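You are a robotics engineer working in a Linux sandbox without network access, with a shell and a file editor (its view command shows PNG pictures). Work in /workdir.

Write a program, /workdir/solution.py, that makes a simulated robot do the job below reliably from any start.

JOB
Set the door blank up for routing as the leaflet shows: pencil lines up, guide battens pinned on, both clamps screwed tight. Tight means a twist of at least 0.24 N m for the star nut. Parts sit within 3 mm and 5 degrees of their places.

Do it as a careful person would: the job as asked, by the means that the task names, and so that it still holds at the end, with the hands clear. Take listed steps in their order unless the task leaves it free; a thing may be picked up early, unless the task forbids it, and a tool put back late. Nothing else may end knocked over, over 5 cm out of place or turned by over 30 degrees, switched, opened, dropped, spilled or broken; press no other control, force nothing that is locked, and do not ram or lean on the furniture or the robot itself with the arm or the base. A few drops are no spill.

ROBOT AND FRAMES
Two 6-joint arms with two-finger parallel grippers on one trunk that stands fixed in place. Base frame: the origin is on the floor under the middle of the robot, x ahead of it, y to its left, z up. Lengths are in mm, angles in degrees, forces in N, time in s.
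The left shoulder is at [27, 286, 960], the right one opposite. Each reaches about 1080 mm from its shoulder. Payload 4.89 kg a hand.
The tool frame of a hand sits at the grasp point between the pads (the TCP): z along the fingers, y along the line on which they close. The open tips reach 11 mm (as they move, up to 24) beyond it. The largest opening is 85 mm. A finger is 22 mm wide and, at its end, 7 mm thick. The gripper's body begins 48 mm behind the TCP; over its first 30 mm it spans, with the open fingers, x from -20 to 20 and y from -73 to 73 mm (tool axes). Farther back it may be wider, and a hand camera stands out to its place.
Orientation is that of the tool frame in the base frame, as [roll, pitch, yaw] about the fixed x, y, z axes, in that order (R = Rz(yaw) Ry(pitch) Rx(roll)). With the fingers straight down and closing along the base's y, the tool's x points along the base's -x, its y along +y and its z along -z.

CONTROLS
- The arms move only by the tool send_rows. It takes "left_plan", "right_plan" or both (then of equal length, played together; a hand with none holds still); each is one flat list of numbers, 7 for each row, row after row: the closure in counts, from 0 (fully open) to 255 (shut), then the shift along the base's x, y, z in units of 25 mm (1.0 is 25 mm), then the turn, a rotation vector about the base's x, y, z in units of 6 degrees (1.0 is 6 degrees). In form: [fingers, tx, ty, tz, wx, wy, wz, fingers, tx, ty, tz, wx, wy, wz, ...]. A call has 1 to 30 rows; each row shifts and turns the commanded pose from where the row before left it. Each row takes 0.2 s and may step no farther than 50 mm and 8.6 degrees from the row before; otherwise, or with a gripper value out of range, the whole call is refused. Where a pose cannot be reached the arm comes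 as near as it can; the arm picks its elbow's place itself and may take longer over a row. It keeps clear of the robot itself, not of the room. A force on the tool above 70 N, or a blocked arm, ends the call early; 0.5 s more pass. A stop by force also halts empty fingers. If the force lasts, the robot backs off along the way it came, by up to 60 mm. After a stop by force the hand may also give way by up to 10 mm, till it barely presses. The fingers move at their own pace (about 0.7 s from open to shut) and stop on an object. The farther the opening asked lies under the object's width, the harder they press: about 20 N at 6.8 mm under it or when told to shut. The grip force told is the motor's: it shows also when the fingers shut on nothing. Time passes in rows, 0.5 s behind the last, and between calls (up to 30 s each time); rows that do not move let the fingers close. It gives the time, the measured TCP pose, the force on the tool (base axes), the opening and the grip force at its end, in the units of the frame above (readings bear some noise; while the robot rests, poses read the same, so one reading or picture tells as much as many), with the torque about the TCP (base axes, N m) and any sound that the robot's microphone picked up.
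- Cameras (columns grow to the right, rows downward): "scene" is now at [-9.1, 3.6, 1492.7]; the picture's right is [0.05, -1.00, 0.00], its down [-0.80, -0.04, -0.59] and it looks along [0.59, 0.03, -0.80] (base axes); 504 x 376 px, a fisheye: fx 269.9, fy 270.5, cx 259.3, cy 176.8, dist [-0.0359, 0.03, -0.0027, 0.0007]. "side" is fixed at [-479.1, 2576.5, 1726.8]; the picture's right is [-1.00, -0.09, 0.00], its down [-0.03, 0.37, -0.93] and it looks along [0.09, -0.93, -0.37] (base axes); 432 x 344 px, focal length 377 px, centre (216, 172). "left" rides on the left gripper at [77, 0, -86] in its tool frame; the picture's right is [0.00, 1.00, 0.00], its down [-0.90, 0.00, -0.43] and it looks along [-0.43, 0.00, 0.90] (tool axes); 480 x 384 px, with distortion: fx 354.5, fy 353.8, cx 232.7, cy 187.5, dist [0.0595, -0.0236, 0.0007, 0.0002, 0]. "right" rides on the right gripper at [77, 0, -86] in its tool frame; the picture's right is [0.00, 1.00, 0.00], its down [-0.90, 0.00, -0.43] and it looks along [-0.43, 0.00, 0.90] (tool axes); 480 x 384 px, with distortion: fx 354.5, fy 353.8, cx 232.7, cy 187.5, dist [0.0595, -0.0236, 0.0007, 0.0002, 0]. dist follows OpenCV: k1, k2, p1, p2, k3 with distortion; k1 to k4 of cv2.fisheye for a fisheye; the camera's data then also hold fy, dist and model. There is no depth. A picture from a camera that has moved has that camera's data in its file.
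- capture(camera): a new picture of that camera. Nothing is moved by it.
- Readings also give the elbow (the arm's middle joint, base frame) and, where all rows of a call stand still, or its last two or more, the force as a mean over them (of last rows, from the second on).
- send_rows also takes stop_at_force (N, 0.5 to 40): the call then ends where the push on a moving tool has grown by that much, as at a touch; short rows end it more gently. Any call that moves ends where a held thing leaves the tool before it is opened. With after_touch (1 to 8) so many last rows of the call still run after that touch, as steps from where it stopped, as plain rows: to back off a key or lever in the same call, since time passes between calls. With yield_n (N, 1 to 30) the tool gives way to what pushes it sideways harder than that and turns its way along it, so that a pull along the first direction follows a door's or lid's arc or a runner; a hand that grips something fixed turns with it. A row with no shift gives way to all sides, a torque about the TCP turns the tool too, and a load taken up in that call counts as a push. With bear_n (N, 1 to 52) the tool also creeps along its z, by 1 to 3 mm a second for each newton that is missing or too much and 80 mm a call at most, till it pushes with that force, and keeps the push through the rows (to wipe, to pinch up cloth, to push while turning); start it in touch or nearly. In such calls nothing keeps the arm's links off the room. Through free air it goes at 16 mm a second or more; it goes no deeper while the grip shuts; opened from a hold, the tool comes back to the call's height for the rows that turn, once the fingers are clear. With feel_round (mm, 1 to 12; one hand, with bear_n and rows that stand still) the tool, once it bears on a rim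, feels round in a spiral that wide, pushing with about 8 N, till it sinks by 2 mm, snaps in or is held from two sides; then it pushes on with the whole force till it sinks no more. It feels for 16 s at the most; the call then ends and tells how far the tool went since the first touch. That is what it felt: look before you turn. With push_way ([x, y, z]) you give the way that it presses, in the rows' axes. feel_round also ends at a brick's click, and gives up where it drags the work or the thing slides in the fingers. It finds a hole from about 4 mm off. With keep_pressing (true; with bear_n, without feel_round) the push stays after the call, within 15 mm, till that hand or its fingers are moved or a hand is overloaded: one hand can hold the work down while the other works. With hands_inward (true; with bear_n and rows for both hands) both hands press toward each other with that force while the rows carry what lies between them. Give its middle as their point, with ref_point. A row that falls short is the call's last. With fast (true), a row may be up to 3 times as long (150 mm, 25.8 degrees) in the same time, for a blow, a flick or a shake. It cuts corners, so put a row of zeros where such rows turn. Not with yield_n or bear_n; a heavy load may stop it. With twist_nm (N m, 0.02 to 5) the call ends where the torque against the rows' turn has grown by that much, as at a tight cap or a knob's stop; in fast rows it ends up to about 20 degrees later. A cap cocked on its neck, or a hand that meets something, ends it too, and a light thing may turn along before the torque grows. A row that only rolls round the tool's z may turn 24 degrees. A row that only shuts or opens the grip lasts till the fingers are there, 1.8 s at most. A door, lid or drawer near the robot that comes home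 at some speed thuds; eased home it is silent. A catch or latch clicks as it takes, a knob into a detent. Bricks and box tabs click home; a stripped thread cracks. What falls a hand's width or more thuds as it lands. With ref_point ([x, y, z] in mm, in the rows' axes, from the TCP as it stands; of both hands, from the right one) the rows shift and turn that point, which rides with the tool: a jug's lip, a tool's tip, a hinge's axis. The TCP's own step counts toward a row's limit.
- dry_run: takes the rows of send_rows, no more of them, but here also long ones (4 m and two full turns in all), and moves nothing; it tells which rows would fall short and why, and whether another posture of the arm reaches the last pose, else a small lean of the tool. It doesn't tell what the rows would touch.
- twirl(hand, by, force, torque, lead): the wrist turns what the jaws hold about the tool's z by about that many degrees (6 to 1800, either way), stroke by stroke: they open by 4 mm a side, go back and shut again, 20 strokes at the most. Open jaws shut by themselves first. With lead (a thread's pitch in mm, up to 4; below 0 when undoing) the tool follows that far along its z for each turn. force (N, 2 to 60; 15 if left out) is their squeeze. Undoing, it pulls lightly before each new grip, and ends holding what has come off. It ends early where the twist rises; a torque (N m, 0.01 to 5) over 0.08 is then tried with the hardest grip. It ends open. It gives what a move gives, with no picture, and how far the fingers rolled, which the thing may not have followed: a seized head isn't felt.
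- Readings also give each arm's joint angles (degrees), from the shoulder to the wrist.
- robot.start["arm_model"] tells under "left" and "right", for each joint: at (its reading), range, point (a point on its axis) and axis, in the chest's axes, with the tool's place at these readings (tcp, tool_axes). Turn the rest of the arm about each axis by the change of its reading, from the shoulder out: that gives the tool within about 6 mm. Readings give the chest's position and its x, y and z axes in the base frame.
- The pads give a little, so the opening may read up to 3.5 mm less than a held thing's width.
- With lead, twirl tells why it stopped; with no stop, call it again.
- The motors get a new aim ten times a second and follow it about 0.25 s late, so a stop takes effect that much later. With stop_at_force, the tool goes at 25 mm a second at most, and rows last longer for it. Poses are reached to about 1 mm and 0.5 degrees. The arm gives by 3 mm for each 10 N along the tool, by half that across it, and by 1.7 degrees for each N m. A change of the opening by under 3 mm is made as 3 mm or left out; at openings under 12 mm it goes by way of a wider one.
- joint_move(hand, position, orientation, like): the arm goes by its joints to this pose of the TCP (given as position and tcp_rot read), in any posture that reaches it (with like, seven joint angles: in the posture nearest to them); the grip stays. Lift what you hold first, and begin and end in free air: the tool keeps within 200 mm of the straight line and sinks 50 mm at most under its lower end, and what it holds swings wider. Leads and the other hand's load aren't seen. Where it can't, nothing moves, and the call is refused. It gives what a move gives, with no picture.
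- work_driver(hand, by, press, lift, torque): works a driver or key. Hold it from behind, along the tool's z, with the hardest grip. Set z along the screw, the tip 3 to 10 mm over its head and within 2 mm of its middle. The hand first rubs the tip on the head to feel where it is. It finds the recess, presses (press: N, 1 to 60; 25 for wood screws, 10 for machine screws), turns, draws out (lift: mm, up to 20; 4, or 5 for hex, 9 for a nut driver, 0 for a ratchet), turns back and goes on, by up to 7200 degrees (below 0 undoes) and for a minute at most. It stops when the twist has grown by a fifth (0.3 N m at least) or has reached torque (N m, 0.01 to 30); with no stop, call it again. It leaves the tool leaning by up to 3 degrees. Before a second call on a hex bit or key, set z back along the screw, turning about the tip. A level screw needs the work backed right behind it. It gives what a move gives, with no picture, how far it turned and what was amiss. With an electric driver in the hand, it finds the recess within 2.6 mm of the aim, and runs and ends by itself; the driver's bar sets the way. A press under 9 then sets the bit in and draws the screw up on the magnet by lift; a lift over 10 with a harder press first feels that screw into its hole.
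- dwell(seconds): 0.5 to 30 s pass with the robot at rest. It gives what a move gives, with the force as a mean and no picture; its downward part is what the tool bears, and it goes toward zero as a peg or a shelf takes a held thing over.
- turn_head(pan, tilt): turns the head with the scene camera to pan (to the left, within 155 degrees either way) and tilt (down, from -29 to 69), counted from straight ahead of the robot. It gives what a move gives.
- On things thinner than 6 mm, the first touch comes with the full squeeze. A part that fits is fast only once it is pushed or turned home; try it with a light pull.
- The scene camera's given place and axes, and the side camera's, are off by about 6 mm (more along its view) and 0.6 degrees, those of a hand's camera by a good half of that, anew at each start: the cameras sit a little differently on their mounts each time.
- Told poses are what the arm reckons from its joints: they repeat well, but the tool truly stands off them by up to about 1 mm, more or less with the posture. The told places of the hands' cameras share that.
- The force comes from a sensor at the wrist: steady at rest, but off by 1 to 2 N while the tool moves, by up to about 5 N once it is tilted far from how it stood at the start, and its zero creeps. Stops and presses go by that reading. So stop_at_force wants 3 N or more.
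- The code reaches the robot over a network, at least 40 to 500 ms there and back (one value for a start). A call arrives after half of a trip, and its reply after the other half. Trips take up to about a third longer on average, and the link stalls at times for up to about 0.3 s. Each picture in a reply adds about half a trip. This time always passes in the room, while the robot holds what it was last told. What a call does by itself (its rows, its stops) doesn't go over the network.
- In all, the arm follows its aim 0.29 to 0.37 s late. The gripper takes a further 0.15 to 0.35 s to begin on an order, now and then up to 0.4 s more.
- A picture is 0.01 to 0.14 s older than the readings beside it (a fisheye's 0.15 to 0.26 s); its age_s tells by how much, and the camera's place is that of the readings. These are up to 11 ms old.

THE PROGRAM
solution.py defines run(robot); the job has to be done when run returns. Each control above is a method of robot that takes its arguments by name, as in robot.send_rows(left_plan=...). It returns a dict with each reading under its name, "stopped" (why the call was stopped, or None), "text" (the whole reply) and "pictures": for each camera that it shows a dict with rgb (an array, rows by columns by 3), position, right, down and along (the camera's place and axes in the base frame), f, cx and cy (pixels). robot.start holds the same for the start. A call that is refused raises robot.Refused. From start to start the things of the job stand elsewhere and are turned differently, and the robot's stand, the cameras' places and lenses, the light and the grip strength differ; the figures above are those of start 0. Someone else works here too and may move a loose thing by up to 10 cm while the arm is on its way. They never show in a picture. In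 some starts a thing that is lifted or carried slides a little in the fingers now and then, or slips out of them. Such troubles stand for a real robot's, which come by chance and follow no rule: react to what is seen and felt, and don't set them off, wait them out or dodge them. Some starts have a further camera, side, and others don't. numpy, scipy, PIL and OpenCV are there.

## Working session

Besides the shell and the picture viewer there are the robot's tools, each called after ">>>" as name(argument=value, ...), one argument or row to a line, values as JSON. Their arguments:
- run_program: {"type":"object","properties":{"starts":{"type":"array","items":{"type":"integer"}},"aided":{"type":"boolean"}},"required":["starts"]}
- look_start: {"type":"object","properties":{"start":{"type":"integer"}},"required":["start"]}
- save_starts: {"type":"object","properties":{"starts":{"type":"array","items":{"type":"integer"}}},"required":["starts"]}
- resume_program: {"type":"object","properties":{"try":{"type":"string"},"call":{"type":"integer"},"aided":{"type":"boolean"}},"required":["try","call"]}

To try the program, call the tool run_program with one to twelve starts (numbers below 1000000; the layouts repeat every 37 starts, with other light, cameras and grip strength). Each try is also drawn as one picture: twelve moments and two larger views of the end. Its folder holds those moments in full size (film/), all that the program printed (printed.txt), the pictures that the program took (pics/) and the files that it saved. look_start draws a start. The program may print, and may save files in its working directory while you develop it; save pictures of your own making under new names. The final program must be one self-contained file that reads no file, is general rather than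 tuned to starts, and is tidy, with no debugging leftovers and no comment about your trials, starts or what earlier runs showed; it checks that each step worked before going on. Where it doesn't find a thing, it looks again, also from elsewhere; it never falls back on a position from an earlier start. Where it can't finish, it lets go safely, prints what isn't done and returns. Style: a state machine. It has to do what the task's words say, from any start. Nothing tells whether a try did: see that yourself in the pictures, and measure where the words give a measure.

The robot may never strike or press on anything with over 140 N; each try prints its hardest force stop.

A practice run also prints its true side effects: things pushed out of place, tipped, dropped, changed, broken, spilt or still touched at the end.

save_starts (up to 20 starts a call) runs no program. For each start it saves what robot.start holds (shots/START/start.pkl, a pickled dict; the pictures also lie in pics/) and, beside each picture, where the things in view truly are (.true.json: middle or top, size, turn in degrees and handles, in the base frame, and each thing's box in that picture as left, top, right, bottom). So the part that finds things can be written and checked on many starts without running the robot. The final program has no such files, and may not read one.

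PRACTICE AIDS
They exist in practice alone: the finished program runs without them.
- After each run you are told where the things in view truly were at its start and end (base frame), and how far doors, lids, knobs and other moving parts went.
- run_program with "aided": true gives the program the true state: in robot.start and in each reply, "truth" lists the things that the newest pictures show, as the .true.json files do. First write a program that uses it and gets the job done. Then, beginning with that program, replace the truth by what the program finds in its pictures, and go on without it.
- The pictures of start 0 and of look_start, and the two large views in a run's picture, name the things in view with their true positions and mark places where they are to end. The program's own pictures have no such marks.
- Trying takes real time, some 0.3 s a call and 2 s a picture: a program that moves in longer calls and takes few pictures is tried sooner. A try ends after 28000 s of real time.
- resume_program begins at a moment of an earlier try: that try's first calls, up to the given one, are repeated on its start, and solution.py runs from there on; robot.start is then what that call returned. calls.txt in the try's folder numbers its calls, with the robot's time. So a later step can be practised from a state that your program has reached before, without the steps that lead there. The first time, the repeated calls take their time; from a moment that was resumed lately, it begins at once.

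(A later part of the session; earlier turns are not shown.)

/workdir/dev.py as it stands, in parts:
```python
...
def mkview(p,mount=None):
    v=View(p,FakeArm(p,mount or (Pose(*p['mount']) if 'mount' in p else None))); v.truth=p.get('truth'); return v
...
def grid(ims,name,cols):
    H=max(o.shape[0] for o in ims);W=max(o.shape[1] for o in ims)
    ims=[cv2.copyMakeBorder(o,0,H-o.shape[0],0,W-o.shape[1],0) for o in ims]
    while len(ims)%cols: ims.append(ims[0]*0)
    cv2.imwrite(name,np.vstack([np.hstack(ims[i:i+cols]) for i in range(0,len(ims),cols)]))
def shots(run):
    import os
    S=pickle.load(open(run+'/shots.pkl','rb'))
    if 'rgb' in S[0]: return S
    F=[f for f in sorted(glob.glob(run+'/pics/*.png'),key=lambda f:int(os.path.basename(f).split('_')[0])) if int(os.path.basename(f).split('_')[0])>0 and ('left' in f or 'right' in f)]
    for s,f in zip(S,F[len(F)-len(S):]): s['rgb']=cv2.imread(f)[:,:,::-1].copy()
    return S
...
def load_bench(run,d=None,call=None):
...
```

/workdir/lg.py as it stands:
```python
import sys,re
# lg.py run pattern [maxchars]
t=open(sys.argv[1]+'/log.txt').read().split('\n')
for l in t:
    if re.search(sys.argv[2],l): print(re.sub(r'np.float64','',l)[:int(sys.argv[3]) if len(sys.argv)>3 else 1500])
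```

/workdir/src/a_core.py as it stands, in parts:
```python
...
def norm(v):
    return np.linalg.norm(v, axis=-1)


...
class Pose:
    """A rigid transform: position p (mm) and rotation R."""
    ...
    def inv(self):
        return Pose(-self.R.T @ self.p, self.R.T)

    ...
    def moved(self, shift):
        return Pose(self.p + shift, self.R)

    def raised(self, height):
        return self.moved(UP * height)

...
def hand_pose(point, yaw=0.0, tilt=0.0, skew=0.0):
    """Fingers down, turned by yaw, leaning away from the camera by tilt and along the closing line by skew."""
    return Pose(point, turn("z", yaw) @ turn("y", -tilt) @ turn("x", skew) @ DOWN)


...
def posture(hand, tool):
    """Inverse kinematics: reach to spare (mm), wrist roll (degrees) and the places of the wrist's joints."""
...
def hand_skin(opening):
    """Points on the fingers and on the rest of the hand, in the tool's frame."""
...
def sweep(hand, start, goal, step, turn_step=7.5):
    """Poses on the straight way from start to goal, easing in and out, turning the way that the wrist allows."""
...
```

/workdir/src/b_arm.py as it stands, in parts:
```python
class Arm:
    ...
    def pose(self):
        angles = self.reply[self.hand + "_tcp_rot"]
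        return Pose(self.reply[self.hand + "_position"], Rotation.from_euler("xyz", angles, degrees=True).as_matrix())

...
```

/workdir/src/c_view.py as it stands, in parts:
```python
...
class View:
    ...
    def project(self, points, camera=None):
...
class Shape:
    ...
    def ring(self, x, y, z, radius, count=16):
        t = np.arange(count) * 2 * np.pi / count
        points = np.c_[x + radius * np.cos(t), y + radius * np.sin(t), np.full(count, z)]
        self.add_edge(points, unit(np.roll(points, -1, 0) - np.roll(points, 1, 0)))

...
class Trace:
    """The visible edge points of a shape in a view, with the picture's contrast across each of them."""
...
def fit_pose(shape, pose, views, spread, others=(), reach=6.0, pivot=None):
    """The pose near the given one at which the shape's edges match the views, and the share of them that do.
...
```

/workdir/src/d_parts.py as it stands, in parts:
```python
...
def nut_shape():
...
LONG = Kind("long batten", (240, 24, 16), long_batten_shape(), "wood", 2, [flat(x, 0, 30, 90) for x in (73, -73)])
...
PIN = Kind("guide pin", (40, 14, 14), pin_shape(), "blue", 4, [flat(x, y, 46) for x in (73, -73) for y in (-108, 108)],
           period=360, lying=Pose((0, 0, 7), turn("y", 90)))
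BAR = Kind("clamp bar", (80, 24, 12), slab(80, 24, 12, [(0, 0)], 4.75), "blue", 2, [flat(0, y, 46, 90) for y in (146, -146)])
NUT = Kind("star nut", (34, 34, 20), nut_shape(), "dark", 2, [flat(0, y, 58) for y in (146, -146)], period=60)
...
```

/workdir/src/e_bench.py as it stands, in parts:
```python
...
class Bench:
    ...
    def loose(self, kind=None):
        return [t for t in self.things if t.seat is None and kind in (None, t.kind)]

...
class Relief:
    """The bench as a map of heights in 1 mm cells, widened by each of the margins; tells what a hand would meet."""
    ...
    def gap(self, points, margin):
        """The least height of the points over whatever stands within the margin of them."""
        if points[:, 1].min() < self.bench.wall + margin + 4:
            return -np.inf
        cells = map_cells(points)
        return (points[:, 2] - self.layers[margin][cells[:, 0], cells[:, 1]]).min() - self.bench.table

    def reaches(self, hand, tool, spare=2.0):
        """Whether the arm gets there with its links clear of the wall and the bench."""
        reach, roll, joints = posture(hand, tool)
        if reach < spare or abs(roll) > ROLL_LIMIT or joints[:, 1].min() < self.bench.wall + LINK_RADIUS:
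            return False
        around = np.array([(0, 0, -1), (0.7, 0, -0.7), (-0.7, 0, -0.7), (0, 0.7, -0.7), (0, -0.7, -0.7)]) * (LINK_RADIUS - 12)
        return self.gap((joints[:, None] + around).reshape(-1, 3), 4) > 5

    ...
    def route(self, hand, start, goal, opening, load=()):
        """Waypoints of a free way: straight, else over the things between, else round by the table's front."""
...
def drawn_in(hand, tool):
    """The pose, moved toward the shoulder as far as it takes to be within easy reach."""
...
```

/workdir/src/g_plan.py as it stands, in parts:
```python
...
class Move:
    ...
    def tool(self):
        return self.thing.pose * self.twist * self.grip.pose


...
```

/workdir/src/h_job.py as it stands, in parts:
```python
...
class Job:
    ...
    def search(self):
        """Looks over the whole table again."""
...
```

```bash
cd /workdir && for s in 3 5 12 17 22 24 29 33; do echo == $s; python3 lg.py runs/013_start$s '\[drag\]' 700 | sed 's/\[approach\]//' | head -4 | cut -c1-420; done
```

```text
== 3
[choose@172] right short batten at (911.6, -497.4, 739.6; yaw 13.44, lean 0.00) [-46.56 30. 0. ] cost 8.3 None;  #57; #58; short batten at (912.2, -497.2, 739.1; yaw 14.04, lean 0.00) [0.63 0.14 -0.26] [-45.96 30. 0. ] 0; [drag] touch [-0.1 0.3 0.1][-0.17 0.32 -0.24] [-0.3 -0.6 1.7]; dragged None [0.3 0.1 -0.2][-0.07 -0.07 -0. ] [-0.1 -1.9 3.4]; 
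[choose@294] left guide pin at (789.1, 213.2, 747.2; yaw 168.24, lean 90.00) [-11.76 -0. 0. ] cost 8.6 None;  #87; #88; guide pin at (789.0, 214.0, 747.2; yaw 171.34, lean 90.00) [-0.05 -0.22 0.11] [-8.66 -0. 0. ] 0; [drag] touch [0.2 0.1 -1.1][-0.17 0.23 -0.14] [-0.6 0.2 1.5]; dragged None [-0.3 -0. -6.8][0.1 -0.02 -0. ] [-0.3 -0.1 0.6]; 
[choose@307] left guide pin at (785.4, 215.0, 747.1; yaw 171.50, lean 90.00) [6.5 -0. 0. ] cost 8.1 None;  #90; #91; guide pin at (786.5, 214.5, 747.2; yaw 171.55, lean 90.00) [0.17 -0.15 0.12] [6.55 -0. 0. ] 0; [drag] touch [0.4 0.3 -1. ][0.09 0.11 -0.15] [-0.4 0.3 1.7]; dragged stopped in row 7 (left hand): the force on the tool passed its limit at 70 N (the readings are from after the stop); the commanded pose is 
[choose@320] left guide pin at (782.9, 215.0, 747.1; yaw 170.77, lean 90.00) [-9.23 -0. 0. ] cost 8.3 None;  #93; #94; guide pin at (784.0, 214.3, 747.1; yaw 170.82, lean 90.00) [0.07 -0.34 0.04] [-9.18 -0. 0. ] 0; [drag] touch [0.3 -0.1 -0.9][-0.08 0.11 -0.22] [-0.2 0.2 1.2]; dragged None [0.3 -0.4 -8. ][-0. -0. 0.] [-0.6 -0.3 0.6]; 
== 5
[choose@145] right long batten at (964.2, -30.7, 740.1; yaw 86.04, lean 0.00) [-3.96 15. 0. ] cost 15.6 None;  #49; #50; long batten at (964.0, -30.8, 739.9; yaw 85.98, lean 0.00) [-0.16 -0.13 -0.12] [-4.02 15. -0. ] 0; [drag] touch [0.3 0. -0.8][-0.1 -0.09 -0.01] [-0.1 -0.4 0.7]; dragged None [-0.6 1.1 0.1][0.1 -0.01 0.13] [-2. 1.8 5.5]; 
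== 12
[choose@166] right short batten at (1054.0, -429.6, 740.6; yaw 62.54, lean 0.00) [2.54 30. -0. ] cost 8.5 None;  #57; #58; short batten at (1055.1, -429.6, 739.8; yaw 62.57, lean 0.00) [0.51 -0.13 -0.77] [2.57 30. -0. ] 0; [drag] touch [0.2 0.2 -0.6][0.08 0.1 -0.12] [-1. 0.7 2.5]; dragged None [-0.4 0.1 -0.8][-0. 0.1 0. ] [-0.7 1.4 2.2]; 
[choose@304] left guide pin at (898.6, 165.8, 747.4; yaw 18.91, lean 90.00) [3.91 -0. 0. ] cost 10.5 None;  #89; #90; guide pin at (898.7, 166.0, 747.4; yaw 18.19, lean 90.00) [0.15 -0.03 0.05] [-11.81 -0. 0. ] 0; [drag] touch [0.2 0.3 -0.6][-0.24 -0.15 -0.09] [0.1 0.5 1.1]; dragged None [-0.2 0.7 -3.9][0. 0. 0.] [-0.1 0.6 0.8]; 
[choose@316] left guide pin at (901.4, 166.7, 747.4; yaw 16.14, lean 90.00) [1.14 -0. 0. ] cost 9.5 None;  #92; #93; guide pin at (901.6, 166.7, 747.4; yaw 16.44, lean 90.00) [0.03 0.07 0.04] [1.44 -0. 0. ] 0; [drag] touch [0.1 0.2 -0.8][0.31 -0.29 -0.14] [0. 0.5 1.7]; dragged None [-0.3 0.5 -3.2][0. -0. -0.] [-0.2 0.3 0.6]; 
[choose@327] left guide pin at (905.1, 167.6, 747.5; yaw 14.83, lean 90.00) [-0.17 -0. 0. ] cost 13.3 None;  #95; #96; guide pin at (905.3, 167.6, 747.5; yaw 15.59, lean 90.00) [0.11 0.01 0.02] [0.59 -0. 0. ] 0; [drag] touch [0.4 -0.1 -1. ][-0.2 0.4 0.02] [0.1 0.5 2. ]; dragged None [0.2 0.5 1.1][0. -0. 0.1] [0.7 0.7 5.4]; 
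== 17
[choose@325] left guide pin at (709.4, 318.7, 747.3; yaw -68.66, lean 90.00) [6.34 -0. 0. ] cost 7.4 None;  #90; #91; guide pin at (708.5, 318.7, 747.3; yaw -66.29, lean 90.00) [-0.04 0.19 0.05] [-6.29 -0. 0. ] 0; [drag] touch [0.5 0.3 -1.1][0.09 -0.11 -0.11] [0.2 0.1 0.7]; dragged None [-0.3 -0.1 -4.6][-0. -0. -0.] [0. 0.4 0.3]; 
[choose@337] left guide pin at (709.3, 312.2, 747.7; yaw -64.77, lean 90.00) [10.23 -0. 0. ] cost 7.0 None;  #93; #94; guide pin at (708.9, 312.4, 747.7; yaw -64.84, lean 90.00) [-0.09 0.01 0.05] [10.16 -0. 0. ] 0; [drag] touch [0.3 -0.1 -1.6][-0.05 0.3 0.14] [0. -0.2 1.2]; dragged None [-0.2 0.3 -5.3][-0. 0. -0.] [0.6 0.7 0.4]; 
[choose@348] left guide pin at (710.1, 310.8, 747.7; yaw -64.23, lean 90.00) [85.77 -0. 0. ] cost 6.9 None;  #96; #97; guide pin at (709.9, 310.9, 747.6; yaw -64.66, lean 90.00) [0.19 -0.35 -0.05] [-19.66 -0. 0. ] 0; [drag] touch [-0.4 0.1 -1.5][-0.09 0.03 -0.14] [0.4 -0.3 1.2]; dragged None [0. -0.1 -5.6][-0. 0. -0.] [-0.2 0.2 0.1]; 
== 22
[choose@280] left guide pin at (910.2, 164.3, 746.8; yaw 169.85, lean 90.00) [-85.15 -0. 0. ] cost 10.4 None;  #83; #84; guide pin at (910.2, 164.3, 746.8; yaw 169.99, lean 90.00) [0.08 -0.01 0.11] [4.99 -0. 0. ] 0; [drag] touch [0.6 -0.3 -1. ][0.11 -0.09 0.01] [0.7 0.8 1.1]; dragged None [0.5 0.1 -1.4][-0.01 0.1 -0. ] [-0.1 0.6 0.2]; 
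[choose@342] left guide pin at (854.1, 168.2, 746.8; yaw 13.85, lean 90.00) [-76.15 -0. 0. ] cost 8.9 None;  #97; #98; guide pin at (854.1, 168.1, 746.7; yaw 14.01, lean 90.00) [-0.06 0.05 -0.04] [-75.99 -0. 0. ] 0; [drag] touch [-0.4 -0.1 -0.7][0.19 0.05 -0.01] [0. 0.1 1. ]; dragged None [1. -0.4 -13.6][-0.1 -0.02 0. ] [-2.4 -0.2 3.8]; 
[choose@355] left guide pin at (852.0, 167.5, 747.0; yaw 13.61, lean 90.00) [-91.39 -0. 0. ] cost 8.9 None;  #100; #101; guide pin at (851.8, 167.7, 747.0; yaw 13.18, lean 90.00) [0.17 0.09 0.03] [-91.82 -0. 0. ] 0; [drag] touch [-0.1 0.4 -1. ][-0.1 -0.1 -0.08] [-0.2 0.3 1.1]; dragged None [1. 0.5 -12.3][-0. -0. -0.] [-0.7 -0.2 0.3]; 
[choose@368] left guide pin at (852.9, 167.8, 747.1; yaw 12.51, lean 90.00) [72.51 -0. 0. ] cost 9.9 None;  #103; #104; guide pin at (852.6, 167.6, 747.1; yaw 13.45, lean 90.00) [-0.22 -0.04 0.02] [73.45 -0. 0. ] 0; [drag] touch [0.1 -0.3 -1.2][-0.45 0.24 0.15] [-0.1 -0.1 0.8]; dragged None [0.5 0.1 -13.6][0.1 -0.03 -0. ] [-0.1 1.3 2.5]; 
== 24
[choose@279] right guide pin at (723.9, 50.8, 747.0; yaw -69.19, lean 90.00) [5.81 -0. 0. ] cost 10.2 None;  #84; #85; guide pin at (723.7, 50.7, 747.1; yaw -70.08, lean 90.00) [-0.53 -0.33 0.07] [19.92 -0. 0. ] 0; [drag] touch [-0.2 -0.2 -0.9][-0.03 0.09 0.18] [-0.4 0.3 1.3]; dragged None [0. 0.5 -13.7][0.03 -0.09 0. ] [0.4 -0.1 1.6]; 
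[choose@291] right guide pin at (721.9, 52.7, 747.0; yaw -68.94, lean 90.00) [6.06 -0. 0. ] cost 9.2 None;  #87; #88; guide pin at (722.0, 52.6, 746.9; yaw -69.65, lean 90.00) [0.28 0.36 -0.09] [-9.65 -0. 0. ] 0; [drag] touch [0. -0.5 -1. ][-0.08 0.12 -0.15] [-0.8 -0.9 1. ]; dragged None [0.5 0.5 -9.5][-0.02 -0.1 0. ] [-0.9 -1.5 -0.2]; 
[choose@304] right guide pin at (721.0, 55.6, 747.0; yaw -69.20, lean 90.00) [5.8 -0. 0. ] cost 9.0 None;  #90; #91; guide pin at (721.1, 55.6, 747.1; yaw -70.21, lean 90.00) [-0.21 -0.18 0.08] [4.79 -0. 0. ] 0; [drag] touch [0.4 0.2 -1. ][-0.01 0.1 -0.29] [0.1 1. 1.3]; dragged None [-0.4 0.2 -9.4][-0.01 0.1 0. ] [0.2 0.5 0.4]; 
[choose@317] right guide pin at (720.4, 59.4, 747.0; yaw -69.77, lean 90.00) [5.23 -0. 0. ] cost 9.0 None;  #93; #94; guide pin at (720.6, 59.3, 747.0; yaw -71.05, lean 90.00) [-0.01 -0.35 -0.02] [3.95 -0. 0. ] 0; [drag] touch [-0. -0.2 -1.3][0. 0. -0.05] [-0.3 -0.9 0.5]; dragged None [0.2 1.2 -13.2][-0.1 -0.01 0. ] [-0.3 -1.2 0.4]; 
== 29
[choose@292] left guide pin at (722.4, 99.1, 747.0; yaw 111.98, lean 90.00) [-68.02 -0. 0. ] cost 7.5 None;  #86; #87; guide pin at (722.3, 100.3, 747.0; yaw 116.83, lean 90.00) [-0.36 0.45 -0.05] [-18.17 -0. 0. ] 0; [drag] touch [0.1 0.6 -1.2][-0. 0. 0.27] [0.3 -0.9 0.8]; dragged None [-0.3 -0.1 -3.7][-0. 0. -0.] [0.7 -1. 0.5]; 
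[choose@304] left guide pin at (720.8, 106.7, 747.4; yaw 121.63, lean 90.00) [1.63 -0. 0. ] cost 7.1 None;  #89; #90; guide pin at (719.8, 106.6, 747.3; yaw 117.57, lean 90.00) [-0.45 0.58 -0.13] [-2.43 -0. 0. ] 0; [drag] touch [-0.1 -0.2 -1.7][0.2 -0.11 -0.07] [0.2 -0.7 1.2]; dragged None [-0.2 0.3 -6.4][-0. -0. 0.] [0.5 -1. 0.5]; 
[choose@315] left guide pin at (719.8, 108.0, 747.4; yaw 123.35, lean 90.00) [-56.65 -0. 0. ] cost 6.8 None;  #92; #93; guide pin at (719.3, 107.7, 747.4; yaw 119.21, lean 90.00) [-0.71 0.47 0.01] [-60.79 -0. 0. ] 0; [drag] touch [-0.2 -0.9 -1.7][-0.17 -0.1 -0.21] [0.6 -1.1 1.3]; dragged None [0.2 0.2 0.6][-0.04 -0.14 0. ] [-0.4 -0.7 6. ]; 
[choose@327] left guide pin at (720.9, 106.7, 747.3; yaw 122.30, lean 90.00) [-72.7 -0. 0. ] cost 7.2 None;  #95; #96; guide pin at (719.6, 107.5, 747.4; yaw 118.72, lean 90.00) [-0.58 0.67 -0.06] [-31.28 -0. 0. ] 0; [drag] touch [0.1 -0.1 -1.5][0.22 -0.02 -0.02] [0.2 -0.4 1.1]; dragged None [0. -0.3 -0.3][-0.05 -0.09 -0.1 ] [0.4 -0.9 4.9]; 
== 33
[choose@166] right short batten at (1059.6, -492.7, 740.3; yaw 73.67, lean 0.00) [-16.33 30. -0. ] cost 8.9 None;  #57; #58; short batten at (1060.4, -493.0, 739.5; yaw 73.85, lean 0.00) [0.12 -0.75 -0.64] [-16.15 30. 0. ] 0; [drag] touch [-0. -0.2 -0. ][-0.03 -0.1 -0.05] [-0.4 0.2 3.5]; dragged None [-0.1 -0.1 -5.1][0.11 0.38 -0. ] [-0.7 0.1 2.2]; 
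[choose@181] right short batten at (1047.5, -488.8, 740.7; yaw 73.74, lean 0.00) [-16.26 30. 0. ] cost 8.5 None;  #62; #63; short batten at (1048.4, -489.5, 739.6; yaw 73.85, lean 0.00) [1.05 -0.38 -0.45] [-16.15 30. 0. ] 0; [drag] touch [-0.3 0.2 -0.1][0.19 0.05 -0.05] [-1.1 0. 3.3]; dragged None [0. -0.3 -3.7][0. -0. -0.] [-0.6 0.2 2.7]; 
[choose@193] right short batten at (1030.8, -483.9, 740.2; yaw 71.44, lean 0.00) [-18.56 15. -0. ] cost 8.2 None;  #65; #66; short batten at (1030.7, -484.5, 739.9; yaw 71.41, lean 0.00) [0.08 -0.33 0.04] [-18.59 15. 0. ] 0; [drag] touch [0.5 0.4 -0.5][0.15 -0.16 0.44] [-0.4 0. 2.4]; dragged None [0.1 0.5 -0.1][-0.03 -0.09 -0. ] [-0.1 0.7 3.6]; 
```

```bash
cd /workdir && for s in 6 12 28; do python3 lg.py runs/013_start$s 'no way to' 620 | head -2; done; echo; python3 lg.py runs/013_start11 'FELL' 700;  python3 lg.py runs/013_start26 'FELL' 700; python3 - <<'E'
import re,glob,numpy as np,collections
D=collections.defaultdict(list); P=[]; H=collections.defaultdict(list)
for f in glob.glob('runs/013_*/log.txt'):
    t=open(f).read()
    for m in re.finditer(r'CHECK ([a-z ]+) \[(.*?)\]\[(.*?)\] ([\d.]+)',t): D[m[1]].append([*map(float,(m[2]+' '+m[3]).split()),float(m[4])])
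    for m in re.finditer(r'pushed (\w+) \[(.*?)\] \[(.*?)\]',t): P.append([float(m[2].split()[2]),float(m[3].split()[2])])
    for l in t.split('\n'):
        k=re.search(r'\] (?:left|right) ([a-z ]+) at',l)
        for m in re.finditer(r'in hand \[(.*?)\]\[(.*?)\] ([\d.]+)',l): 
            v=np.array([*map(float,(m[1]+' '+m[2]).split())]); H[k[1]].append((np.linalg.norm(v[:3]),np.linalg.norm(v[3:]),float(m[3])))
    print(f[9:17],t.count('felt'),t.count('harder'),end=' | ')
np.set_printoptions(precision=2,suppress=True,linewidth=170); print()
for k,v in D.items(): v=np.array(v); print(k,len(v),'max',np.abs(v[:,:6]).max(0),'support',np.percentile(v[:,6],[0,10,50]))
P=np.array(P); print('pin push',P.min(0),P.max(0))
for k,v in H.items(): v=np.array(v); print(k,len(v),np.percentile(v[:,0],[50,90,97,100]),np.percentile(v[:,1],[50,90,97,100]),np.percentile(v[:,2],[0,5,50]))
E
```

```text
[choose@367] right clamp bar at (867.7, -507.1, 739.7; yaw 172.09, lean 0.00) [-7.91 22. 0. ] cost 1.7 (0.0, -146.0, 46.0; yaw 90.00, lean 0.00); [approach] #106; #107; clamp bar at (867.3, -507.1, 739.7; yaw 171.99, lean 0.00) [-0.02 -0.07 0.02] [-8.01 22. 0. ] 42.00; [grasp] at [0.3 -0.4 -0.1][0.32 0.26 0.02]; width 24.00 [-0.7 -0.6 0.8]; [carry] #108; in hand [0.6 -0. -0.2][-0.24 -0.66 -0.2 ] 0.95; no way (858.6, -506.3, 798.3; yaw 171.90, lean 158.30) (840.4, -195.2, 867.6; yaw -89.87, lean 158.68); SETBACK there was no way to the seat of the clamp bar; [recover] [lay_down] no way (858.6, -506.3, 798.3; yaw 1
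[choose@228] right guide pin at (683.8, 260.0, 747.1; yaw 161.62, lean 90.00) [161.62 -45. 0. ] cost 0.4 (73.0, 108.0, 46.0; yaw 0.00, lean 0.00); [approach] #73; #74; guide pin at (683.2, 259.7, 747.0; yaw 158.74, lean 90.00) [-0.02 -0.26 -0.06] [158.74 -45. 0. ] 32; [grasp] at [0.6 -0.2 -0.1][-0.33 0.13 -0.19]; width 14.10 [-1.6 0. 1.1]; [carry] no way (668.3, 265.8, 795.5; yaw -21.10, lean 135.00) (895.5, 61.7, 852.4; yaw -159.97, lean 135.00); SETBACK there was no way to the seat of the guide pin; [recover] [lay_down] 
[choose@129] right long batten at (986.4, -281.6, 740.2; yaw 177.36, lean 0.00) [-2.64 -0. 0. ] cost 0.5 (-73.0, 0.0, 30.0; yaw 90.00, lean 0.00); [approach] #46; #47; long batten at (986.4, -281.4, 740.3; yaw 177.35, lean 0.00) [-0.52 0.22 0.05] [-2.65 -0. 0. ] 42.00; [grasp] at [-0.4 -0.1 0.3][0.1 -0. -0.05]; width 23.90 [-0.5 -0.2 0. ]; [carry] #48; in hand [0.1 -0.3 0.4][-0.07 -0.36 -0.45] 1.00; no way (948.0, -279.7, 797.1; yaw 177.80, lean 179.90) (769.7, -78.6, 833.4; yaw -89.64, lean 179.63); SETBACK there was no way to the seat of the long batten; [recover] [lay_down] 

[choose@33] right backing strip at (670.6, -178.3, 740.7; yaw 98.57, lean 0.00) [98.57 8. 0. ] cost 0.7 (57.0, 0.0, 0.0; yaw 90.00, lean 0.00); [approach] #15; #16; backing strip at (671.4, -178.7, 740.2; yaw 98.45, lean 0.00) [0.56 -0.32 -0.42] [98.45 8. 0. ] 74.00; [grasp] at [0.1 -0.2 -0.8][0.11 -0.08 0.13]; width 56.10 [-0.8 0.1 0.2]; [carry] #17; in hand [-0.1 -0. -0.4][-0.06 0.15 0.44] 1.00; SETBACK the right arm was stopped on its way: stopped in row 19 (right hand): the held thing left the tool; the commanded pose is now the measured one; [recover] [retrieve] FELL [893.98 -39.33 807.99]; #18; #19; [give_up] [finish]
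[choose@127] right long batten at (856.0, -274.9, 740.5; yaw 175.10, lean 0.00) [-4.9 8. -0. ] cost 3.2 (-73.0, 0.0, 30.0; yaw 90.00, lean 0.00); [approach] #43; #44; long batten at (855.8, -275.2, 740.5; yaw 175.14, lean 0.00) [0.09 -0.29 0.03] [-4.86 22. 0. ] 35.00; [grasp] at [-0.4 -0. -0.5][0.25 -0.32 0.07]; width 24.10 [-0.3 0.2 -0.1]; SETBACK the long batten slipped out; [recover] [retrieve] FELL [855.89 -274.95 770.91]; #45; #46; 
start12/ 1 0 | start26/ 3 0 | start28/ 0 0 | start22/ 1 0 | start24/ 1 0 | start33/ 1 0 | start3/l 3 0 | start6/l 0 0 | start29/ 1 0 | start5/l 1 0 | start17/ 2 0 | start11/ 0 0 | 
backing strip 22 max [0.9  0.7  1.1  0.14 0.9  0.35] support [0.98 0.99 1.  ]
door blank 11 max [0.6  0.6  0.4  0.11 0.17 0.29] support [0.99 1.   1.  ]
long batten 22 max [0.7  0.9  3.2  0.85 3.93 0.21] support [0.79 0.92 0.96]
short batten 22 max [0.9  1.3  2.2  2.83 1.14 0.36] support [0.92 0.93 0.97]
guide pin 42 max [0.9  0.9  2.8  2.58 1.24 0.  ] support [0.76 0.82 0.92]
clamp bar 18 max [1.2  1.   1.4  1.67 5.28 0.43] support [0.86 0.9  0.95]
star nut 18 max [0.7  1.   7.3  4.42 2.27 6.76] support [0.31 0.36 0.67]
pin push [-1.31  2.7 ] [-0.43  8.5 ]
backing strip 67 [0.2  0.54 0.72 1.17] [0.18 0.41 0.48 1.06] [0.91 0.92 0.99]
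door blank 33 [0.   0.51 0.87 5.4 ] [0.13 0.34 0.49 0.52] [0.95 0.99 1.  ]
long batten 67 [0.45 1.11 1.81 3.55] [0.41 0.74 1.   2.5 ] [0.81 0.82 0.92]
short batten 66 [0.36 0.81 1.17 1.53] [0.26 0.42 0.5  0.63] [0.83 0.9  0.99]
guide pin 84 [0.14 0.91 2.01 3.79] [0.48 2.75 3.24 3.77] [0.78 0.83 0.92]
clamp bar 55 [0.33 0.75 1.53 1.89] [0.29 0.61 0.73 3.52] [0.87 0.89 0.95]
star nut 54 [0.36 3.4  5.17 7.93] [0.47 2.09 2.56 3.13] [0.63 0.72 0.85]
```

```bash
cd /workdir && cat > t28.py <<'E'
exec(open('dev.py').read())
def case(run,call,kind,start,goal,hand='right'):
    b=load_bench(run,call=call); S=shots(run)
    return b,S
def P(x,y,z,yaw,tilt): return hand_pose((x,y,z),yaw,tilt)
CASES=[('runs/013_start6',367,BAR,P(858.6,-506.3,798.3,-8,22),P(840.4,-195.2,867.6,90,22),24,Pose((0,0,0))),
 ('runs/013_start12',228,PIN,P(668.3,265.8,795.5,158.9,-45),P(895.5,61.7,852.4,20,45),14,None),
 ('runs/013_start28',129,LONG,P(948.0,-279.7,797.1,-2.2,0),P(769.7,-78.6,833.4,90.4,0),24,None)]
for run,call,kind,a,g,w,_ in CASES:
    b=load_bench(run,call=call); th=min(b.loose(kind),key=lambda t:norm(t.pose.p-a.p)); r=Relief(b,[th])
    held=a.raised(-30).inv()*th.pose; load=[held(kind.skin)]; skin=np.vstack([*hand_skin(w),*load])
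    print(run,'route',r.route('right',a,g,w,load) is not None,'wall',b.wall)
    for h in (0,20,50,100,150):
        for e in (a,g):
            t=e.raised(h); p=posture('right',t); print('   h',h,'reach %.0f roll %.0f jy %.0f'%(p[0],p[1],p[2][:,1].min()),r.reaches('right',t,0),'gap %.0f'%r.gap(t(skin),8),end=' | ')
        print()
    A,G=drawn_in('right',a.raised(80).moved((-60,50,0))),drawn_in('right',g.raised(40).moved((-60,50,0)))
    print('   ',[(int(p[0]),int(p[1]),int(p[2][:,1].min()),int(max(-99,r.gap(t(skin),8)))) for t in sweep('right',A,G,40) for p in [posture('right',t)]])
E
python3 t28.py
```

```text
runs/013_start6 route True wall -659.0
   h 0 reach 209 roll 8 jy -588 True gap 30 |    h 0 reach 124 roll 90 jy -413 True gap 10 | 
   h 20 reach 208 roll 8 jy -588 True gap 50 |    h 20 reach 120 roll 90 jy -413 True gap 30 | 
   h 50 reach 205 roll 8 jy -588 True gap 80 |    h 50 reach 113 roll 90 jy -413 True gap 60 | 
   h 100 reach 197 roll 8 jy -588 True gap 130 |    h 100 reach 98 roll 90 jy -413 True gap 110 | 
   h 150 reach 185 roll 8 jy -588 True gap 180 |    h 150 reach 80 roll 90 jy -413 True gap 160 | 
    [(265, 8, -539, 92), (267, 14, -530, 113), (266, 19, -521, 115), (265, 25, -511, 117), (262, 31, -502, 119), (257, 36, -491, 121), (251, 42, -481, 123), (244, 48, -469, 125), (235, 53, -457, 66), (224, 59, -444, 68), (213, 65, -429, 80), (200, 71, -414, 72), (186, 77, -397, 61), (171, 82, -379, 63), (163, 85, -369, 64)]
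runs/013_start12 route False wall -659.0
   h 0 reach 50 roll 116 jy 173 True gap 8 |    h 0 reach 103 roll -2 jy -141 True gap 8 | 
   h 20 reach 51 roll 116 jy 173 True gap 28 |    h 20 reach 103 roll -2 jy -141 True gap 28 | 
   h 50 reach 50 roll 116 jy 173 True gap 58 |    h 50 reach 101 roll -2 jy -141 True gap 58 | 
   h 100 reach 47 roll 116 jy 173 True gap 108 |    h 100 reach 97 roll -2 jy -141 True gap 108 | 
   h 150 reach 41 roll 116 jy 173 True gap 158 |    h 150 reach 88 roll -2 jy -141 True gap 158 | 
    [(29, 106, 225, 108), (18, 101, 224, 107), (7, 96, 222, 105), (-1, 92, 218, 104), (-10, 88, 212, 103), (-17, 84, 204, 101), (-23, 81, 195, 100), (-27, 78, 184, 99), (-30, 75, 171, 98), (-31, 72, 157, 82), (-31, 69, 141, 75), (-29, 66, 125, 74), (-25, 63, 107, 74), (-20, 60, 89, 74), (-14, 57, 71, 80), (-6, 54, 52, 87), (2, 50, 33, 88), (12, 47, 15, 95), (22, 43, -1, 95), (33, 40, -18, 95), (44, 36, -33, 96), (56, 32, -48, 88), (67, 27, -60, 85), (78, 23, -71, 83), (88, 19, -80, 71), (97, 15, -87, 64), (105, 11, -93, 41), (112, 7, -96, 42), (117, 3, -97, 39), (121, 0, -96, 18), (122, -3, -94, 19), (123, -5, -92, 19)]
runs/013_start28 route False wall -659.0
   h 0 reach 24 roll -3 jy -407 True gap 30 |    h 0 reach 131 roll 75 jy -228 True gap 9 | 
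   h 20 reach 22 roll -3 jy -407 True gap 50 |    h 20 reach 127 roll 75 jy -228 True gap 29 | 
   h 50 reach 18 roll -3 jy -407 True gap 80 |    h 50 reach 121 roll 75 jy -228 True gap 59 | 
   h 100 reach 8 roll -3 jy -407 True gap 130 |    h 100 reach 107 roll 75 jy -228 True gap 109 | 
   h 150 reach -5 roll -3 jy -407 False gap 180 |    h 150 reach 91 roll 75 jy -228 True gap 159 | 
    [(65, -3, -356, -72), (75, 2, -342, -38), (84, 8, -328, 19), (93, 14, -315, 19), (101, 20, -301, 21), (109, 26, -287, 46), (116, 32, -273, 46), (123, 38, -260, 46), (129, 43, -246, 50), (135, 49, -232, 50), (140, 55, -218, 49), (145, 61, -204, 49), (150, 66, -190, 49), (151, 69, -182, 85)]
```

```bash
cd /workdir && for s in 5 6 17 22 33; do python3 lg.py runs/013_start$s 'star nut at' 900 | grep -o 'width [0-9.]*' | tr '\n' ' '; done; echo; python3 - <<'E'
exec(open('dev.py').read())
out=[]
for s,idx in ((6,(127,128,129)),(33,(136,137,139))):
    R='runs/013_start%d'%s; S=shots(R)
    for i in idx:
        sh=S[i]; v=mkview(sh); j=sh['job']; b=load_bench(R,j)
        if j['held'] is not None: p=v.tool*NUT.lying*Pose(*S[idx[0]]['job']['held'])
        else: p=[t for t in b.things if t.kind is NUT and t.seat is NUT.seats[1]][0].pose
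        f=3; im=cv2.resize(v.rgb.astype(np.uint8)[:,:,::-1],None,fx=f,fy=f,interpolation=cv2.INTER_CUBIC)
        im=np.clip((im/255.)**0.7*255,0,255).astype(np.uint8)
        for u in Trace(v,NUT.shape,p).pixels: cv2.circle(im,tuple(((u+.5)*f-.5).round().astype(int)),1,(0,255,0),-1)
        c=(v.project(p((0,0,15)))+.5)*f; out.append(cv2.getRectSubPix(im,(440,440),tuple(map(float,c)))[::-1,::-1])
grid(out,'v/a.png',3)
E
```

```text
width 34.70 width 34.70 width 34.70 width 34.90 width 34.90 width 34.90 width 34.80 width 34.80 width 34.80 width 34.70 width 34.70 width 34.70 width 34.80 width 34.80 width 34.80 
```

View /workdir/v/a.png

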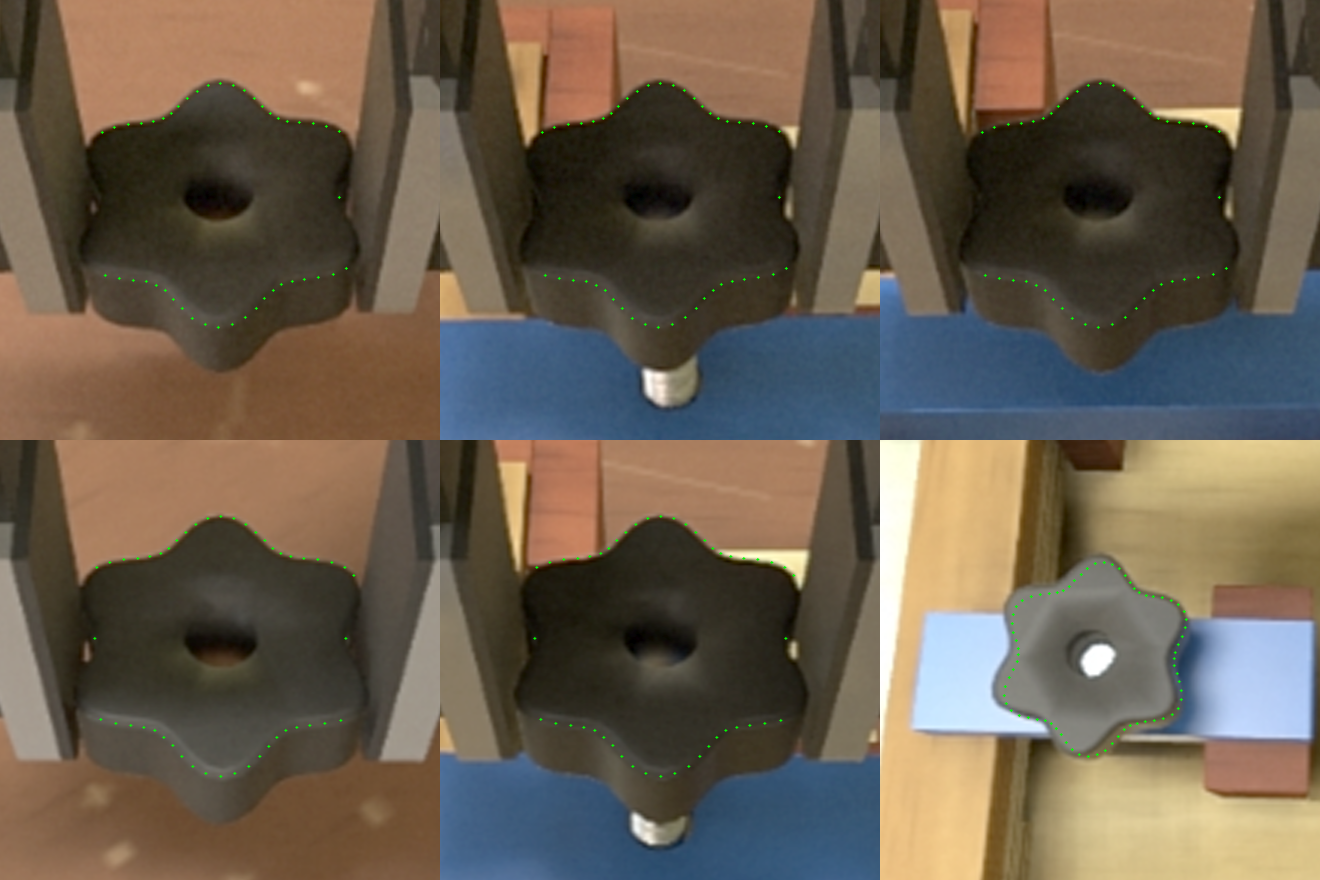

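```bash
cd /workdir && python3 - <<'E'
exec(open('dev.py').read())
V=[]
for s in (5,6,17,22,24,33):
    S=shots('runs/013_start%d'%s)
    for i,sh in enumerate(S):
        if sh['tag']=='carry' and sh['job']['kind']=='star nut': v=mkview(sh); V.append((v,v.tool*Pose(*sh['job']['held'])))
print(len(V))
for top,low,r,a in [(19.15,l,16.25,1.9) for l in (9,10,11,12)]+[(20,10,16.25,1.9),(19.15,10,16.6,1.9),(19.15,10,16.6,2.2),(19.15,11,16.6,2.2),(19.15,10,16.9,2.1),(19.5,10.5,16.7,2.0)]:
    sh=nut_shape(); sh.points=sh.points[:0]; sh.tangents=sh.tangents[:0]
    for z in (top,low): sh.ring(0,0,z,r+a*np.cos(np.arange(72)*np.pi/6),72)
    F=[fit_pose(sh,p,[v],(2,.4,1,.6,1,3),(),4.0) for v,p in V]
    d=np.array([v.tool.R.T@(f[0].p-p.p) for f,(v,p) in zip(F,V)])
    print(top,low,r,a,'support %.2f'%np.mean([f[1] for f in F]),d.mean(0),d.std(0))
E
```

```text
12
19.15 9 16.25 1.9 support 0.90 [ 0.27  0.   -0.47] [0.28 0.06 0.33]
19.15 10 16.25 1.9 support 0.88 [ 1.6  -0.01 -1.74] [0.36 0.04 0.37]
19.15 11 16.25 1.9 support 0.60 [ 0.29 -0.02 -0.51] [0.35 0.06 0.34]
19.15 12 16.25 1.9 support 0.61 [ 0.12 -0.02 -0.33] [0.12 0.07 0.23]
20 10 16.25 1.9 support 0.91 [ 0.58 -0.01  0.08] [0.28 0.06 0.34]
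19.15 10 16.6 1.9 support 0.88 [ 0.73 -0.   -0.42] [0.33 0.05 0.38]
19.15 10 16.6 2.2 support 0.79 [ 0.31 -0.02  0.  ] [0.25 0.03 0.3 ]
19.15 11 16.6 2.2 support 0.64 [ 0.64 -0.02 -0.34] [0.17 0.08 0.25]
19.15 10 16.9 2.1 support 0.86 [-0.06 -0.    0.71] [0.3  0.05 0.35]
19.5 10.5 16.7 2.0 support 0.86 [ 0.71 -0.    0.05] [0.31 0.05 0.34]
```

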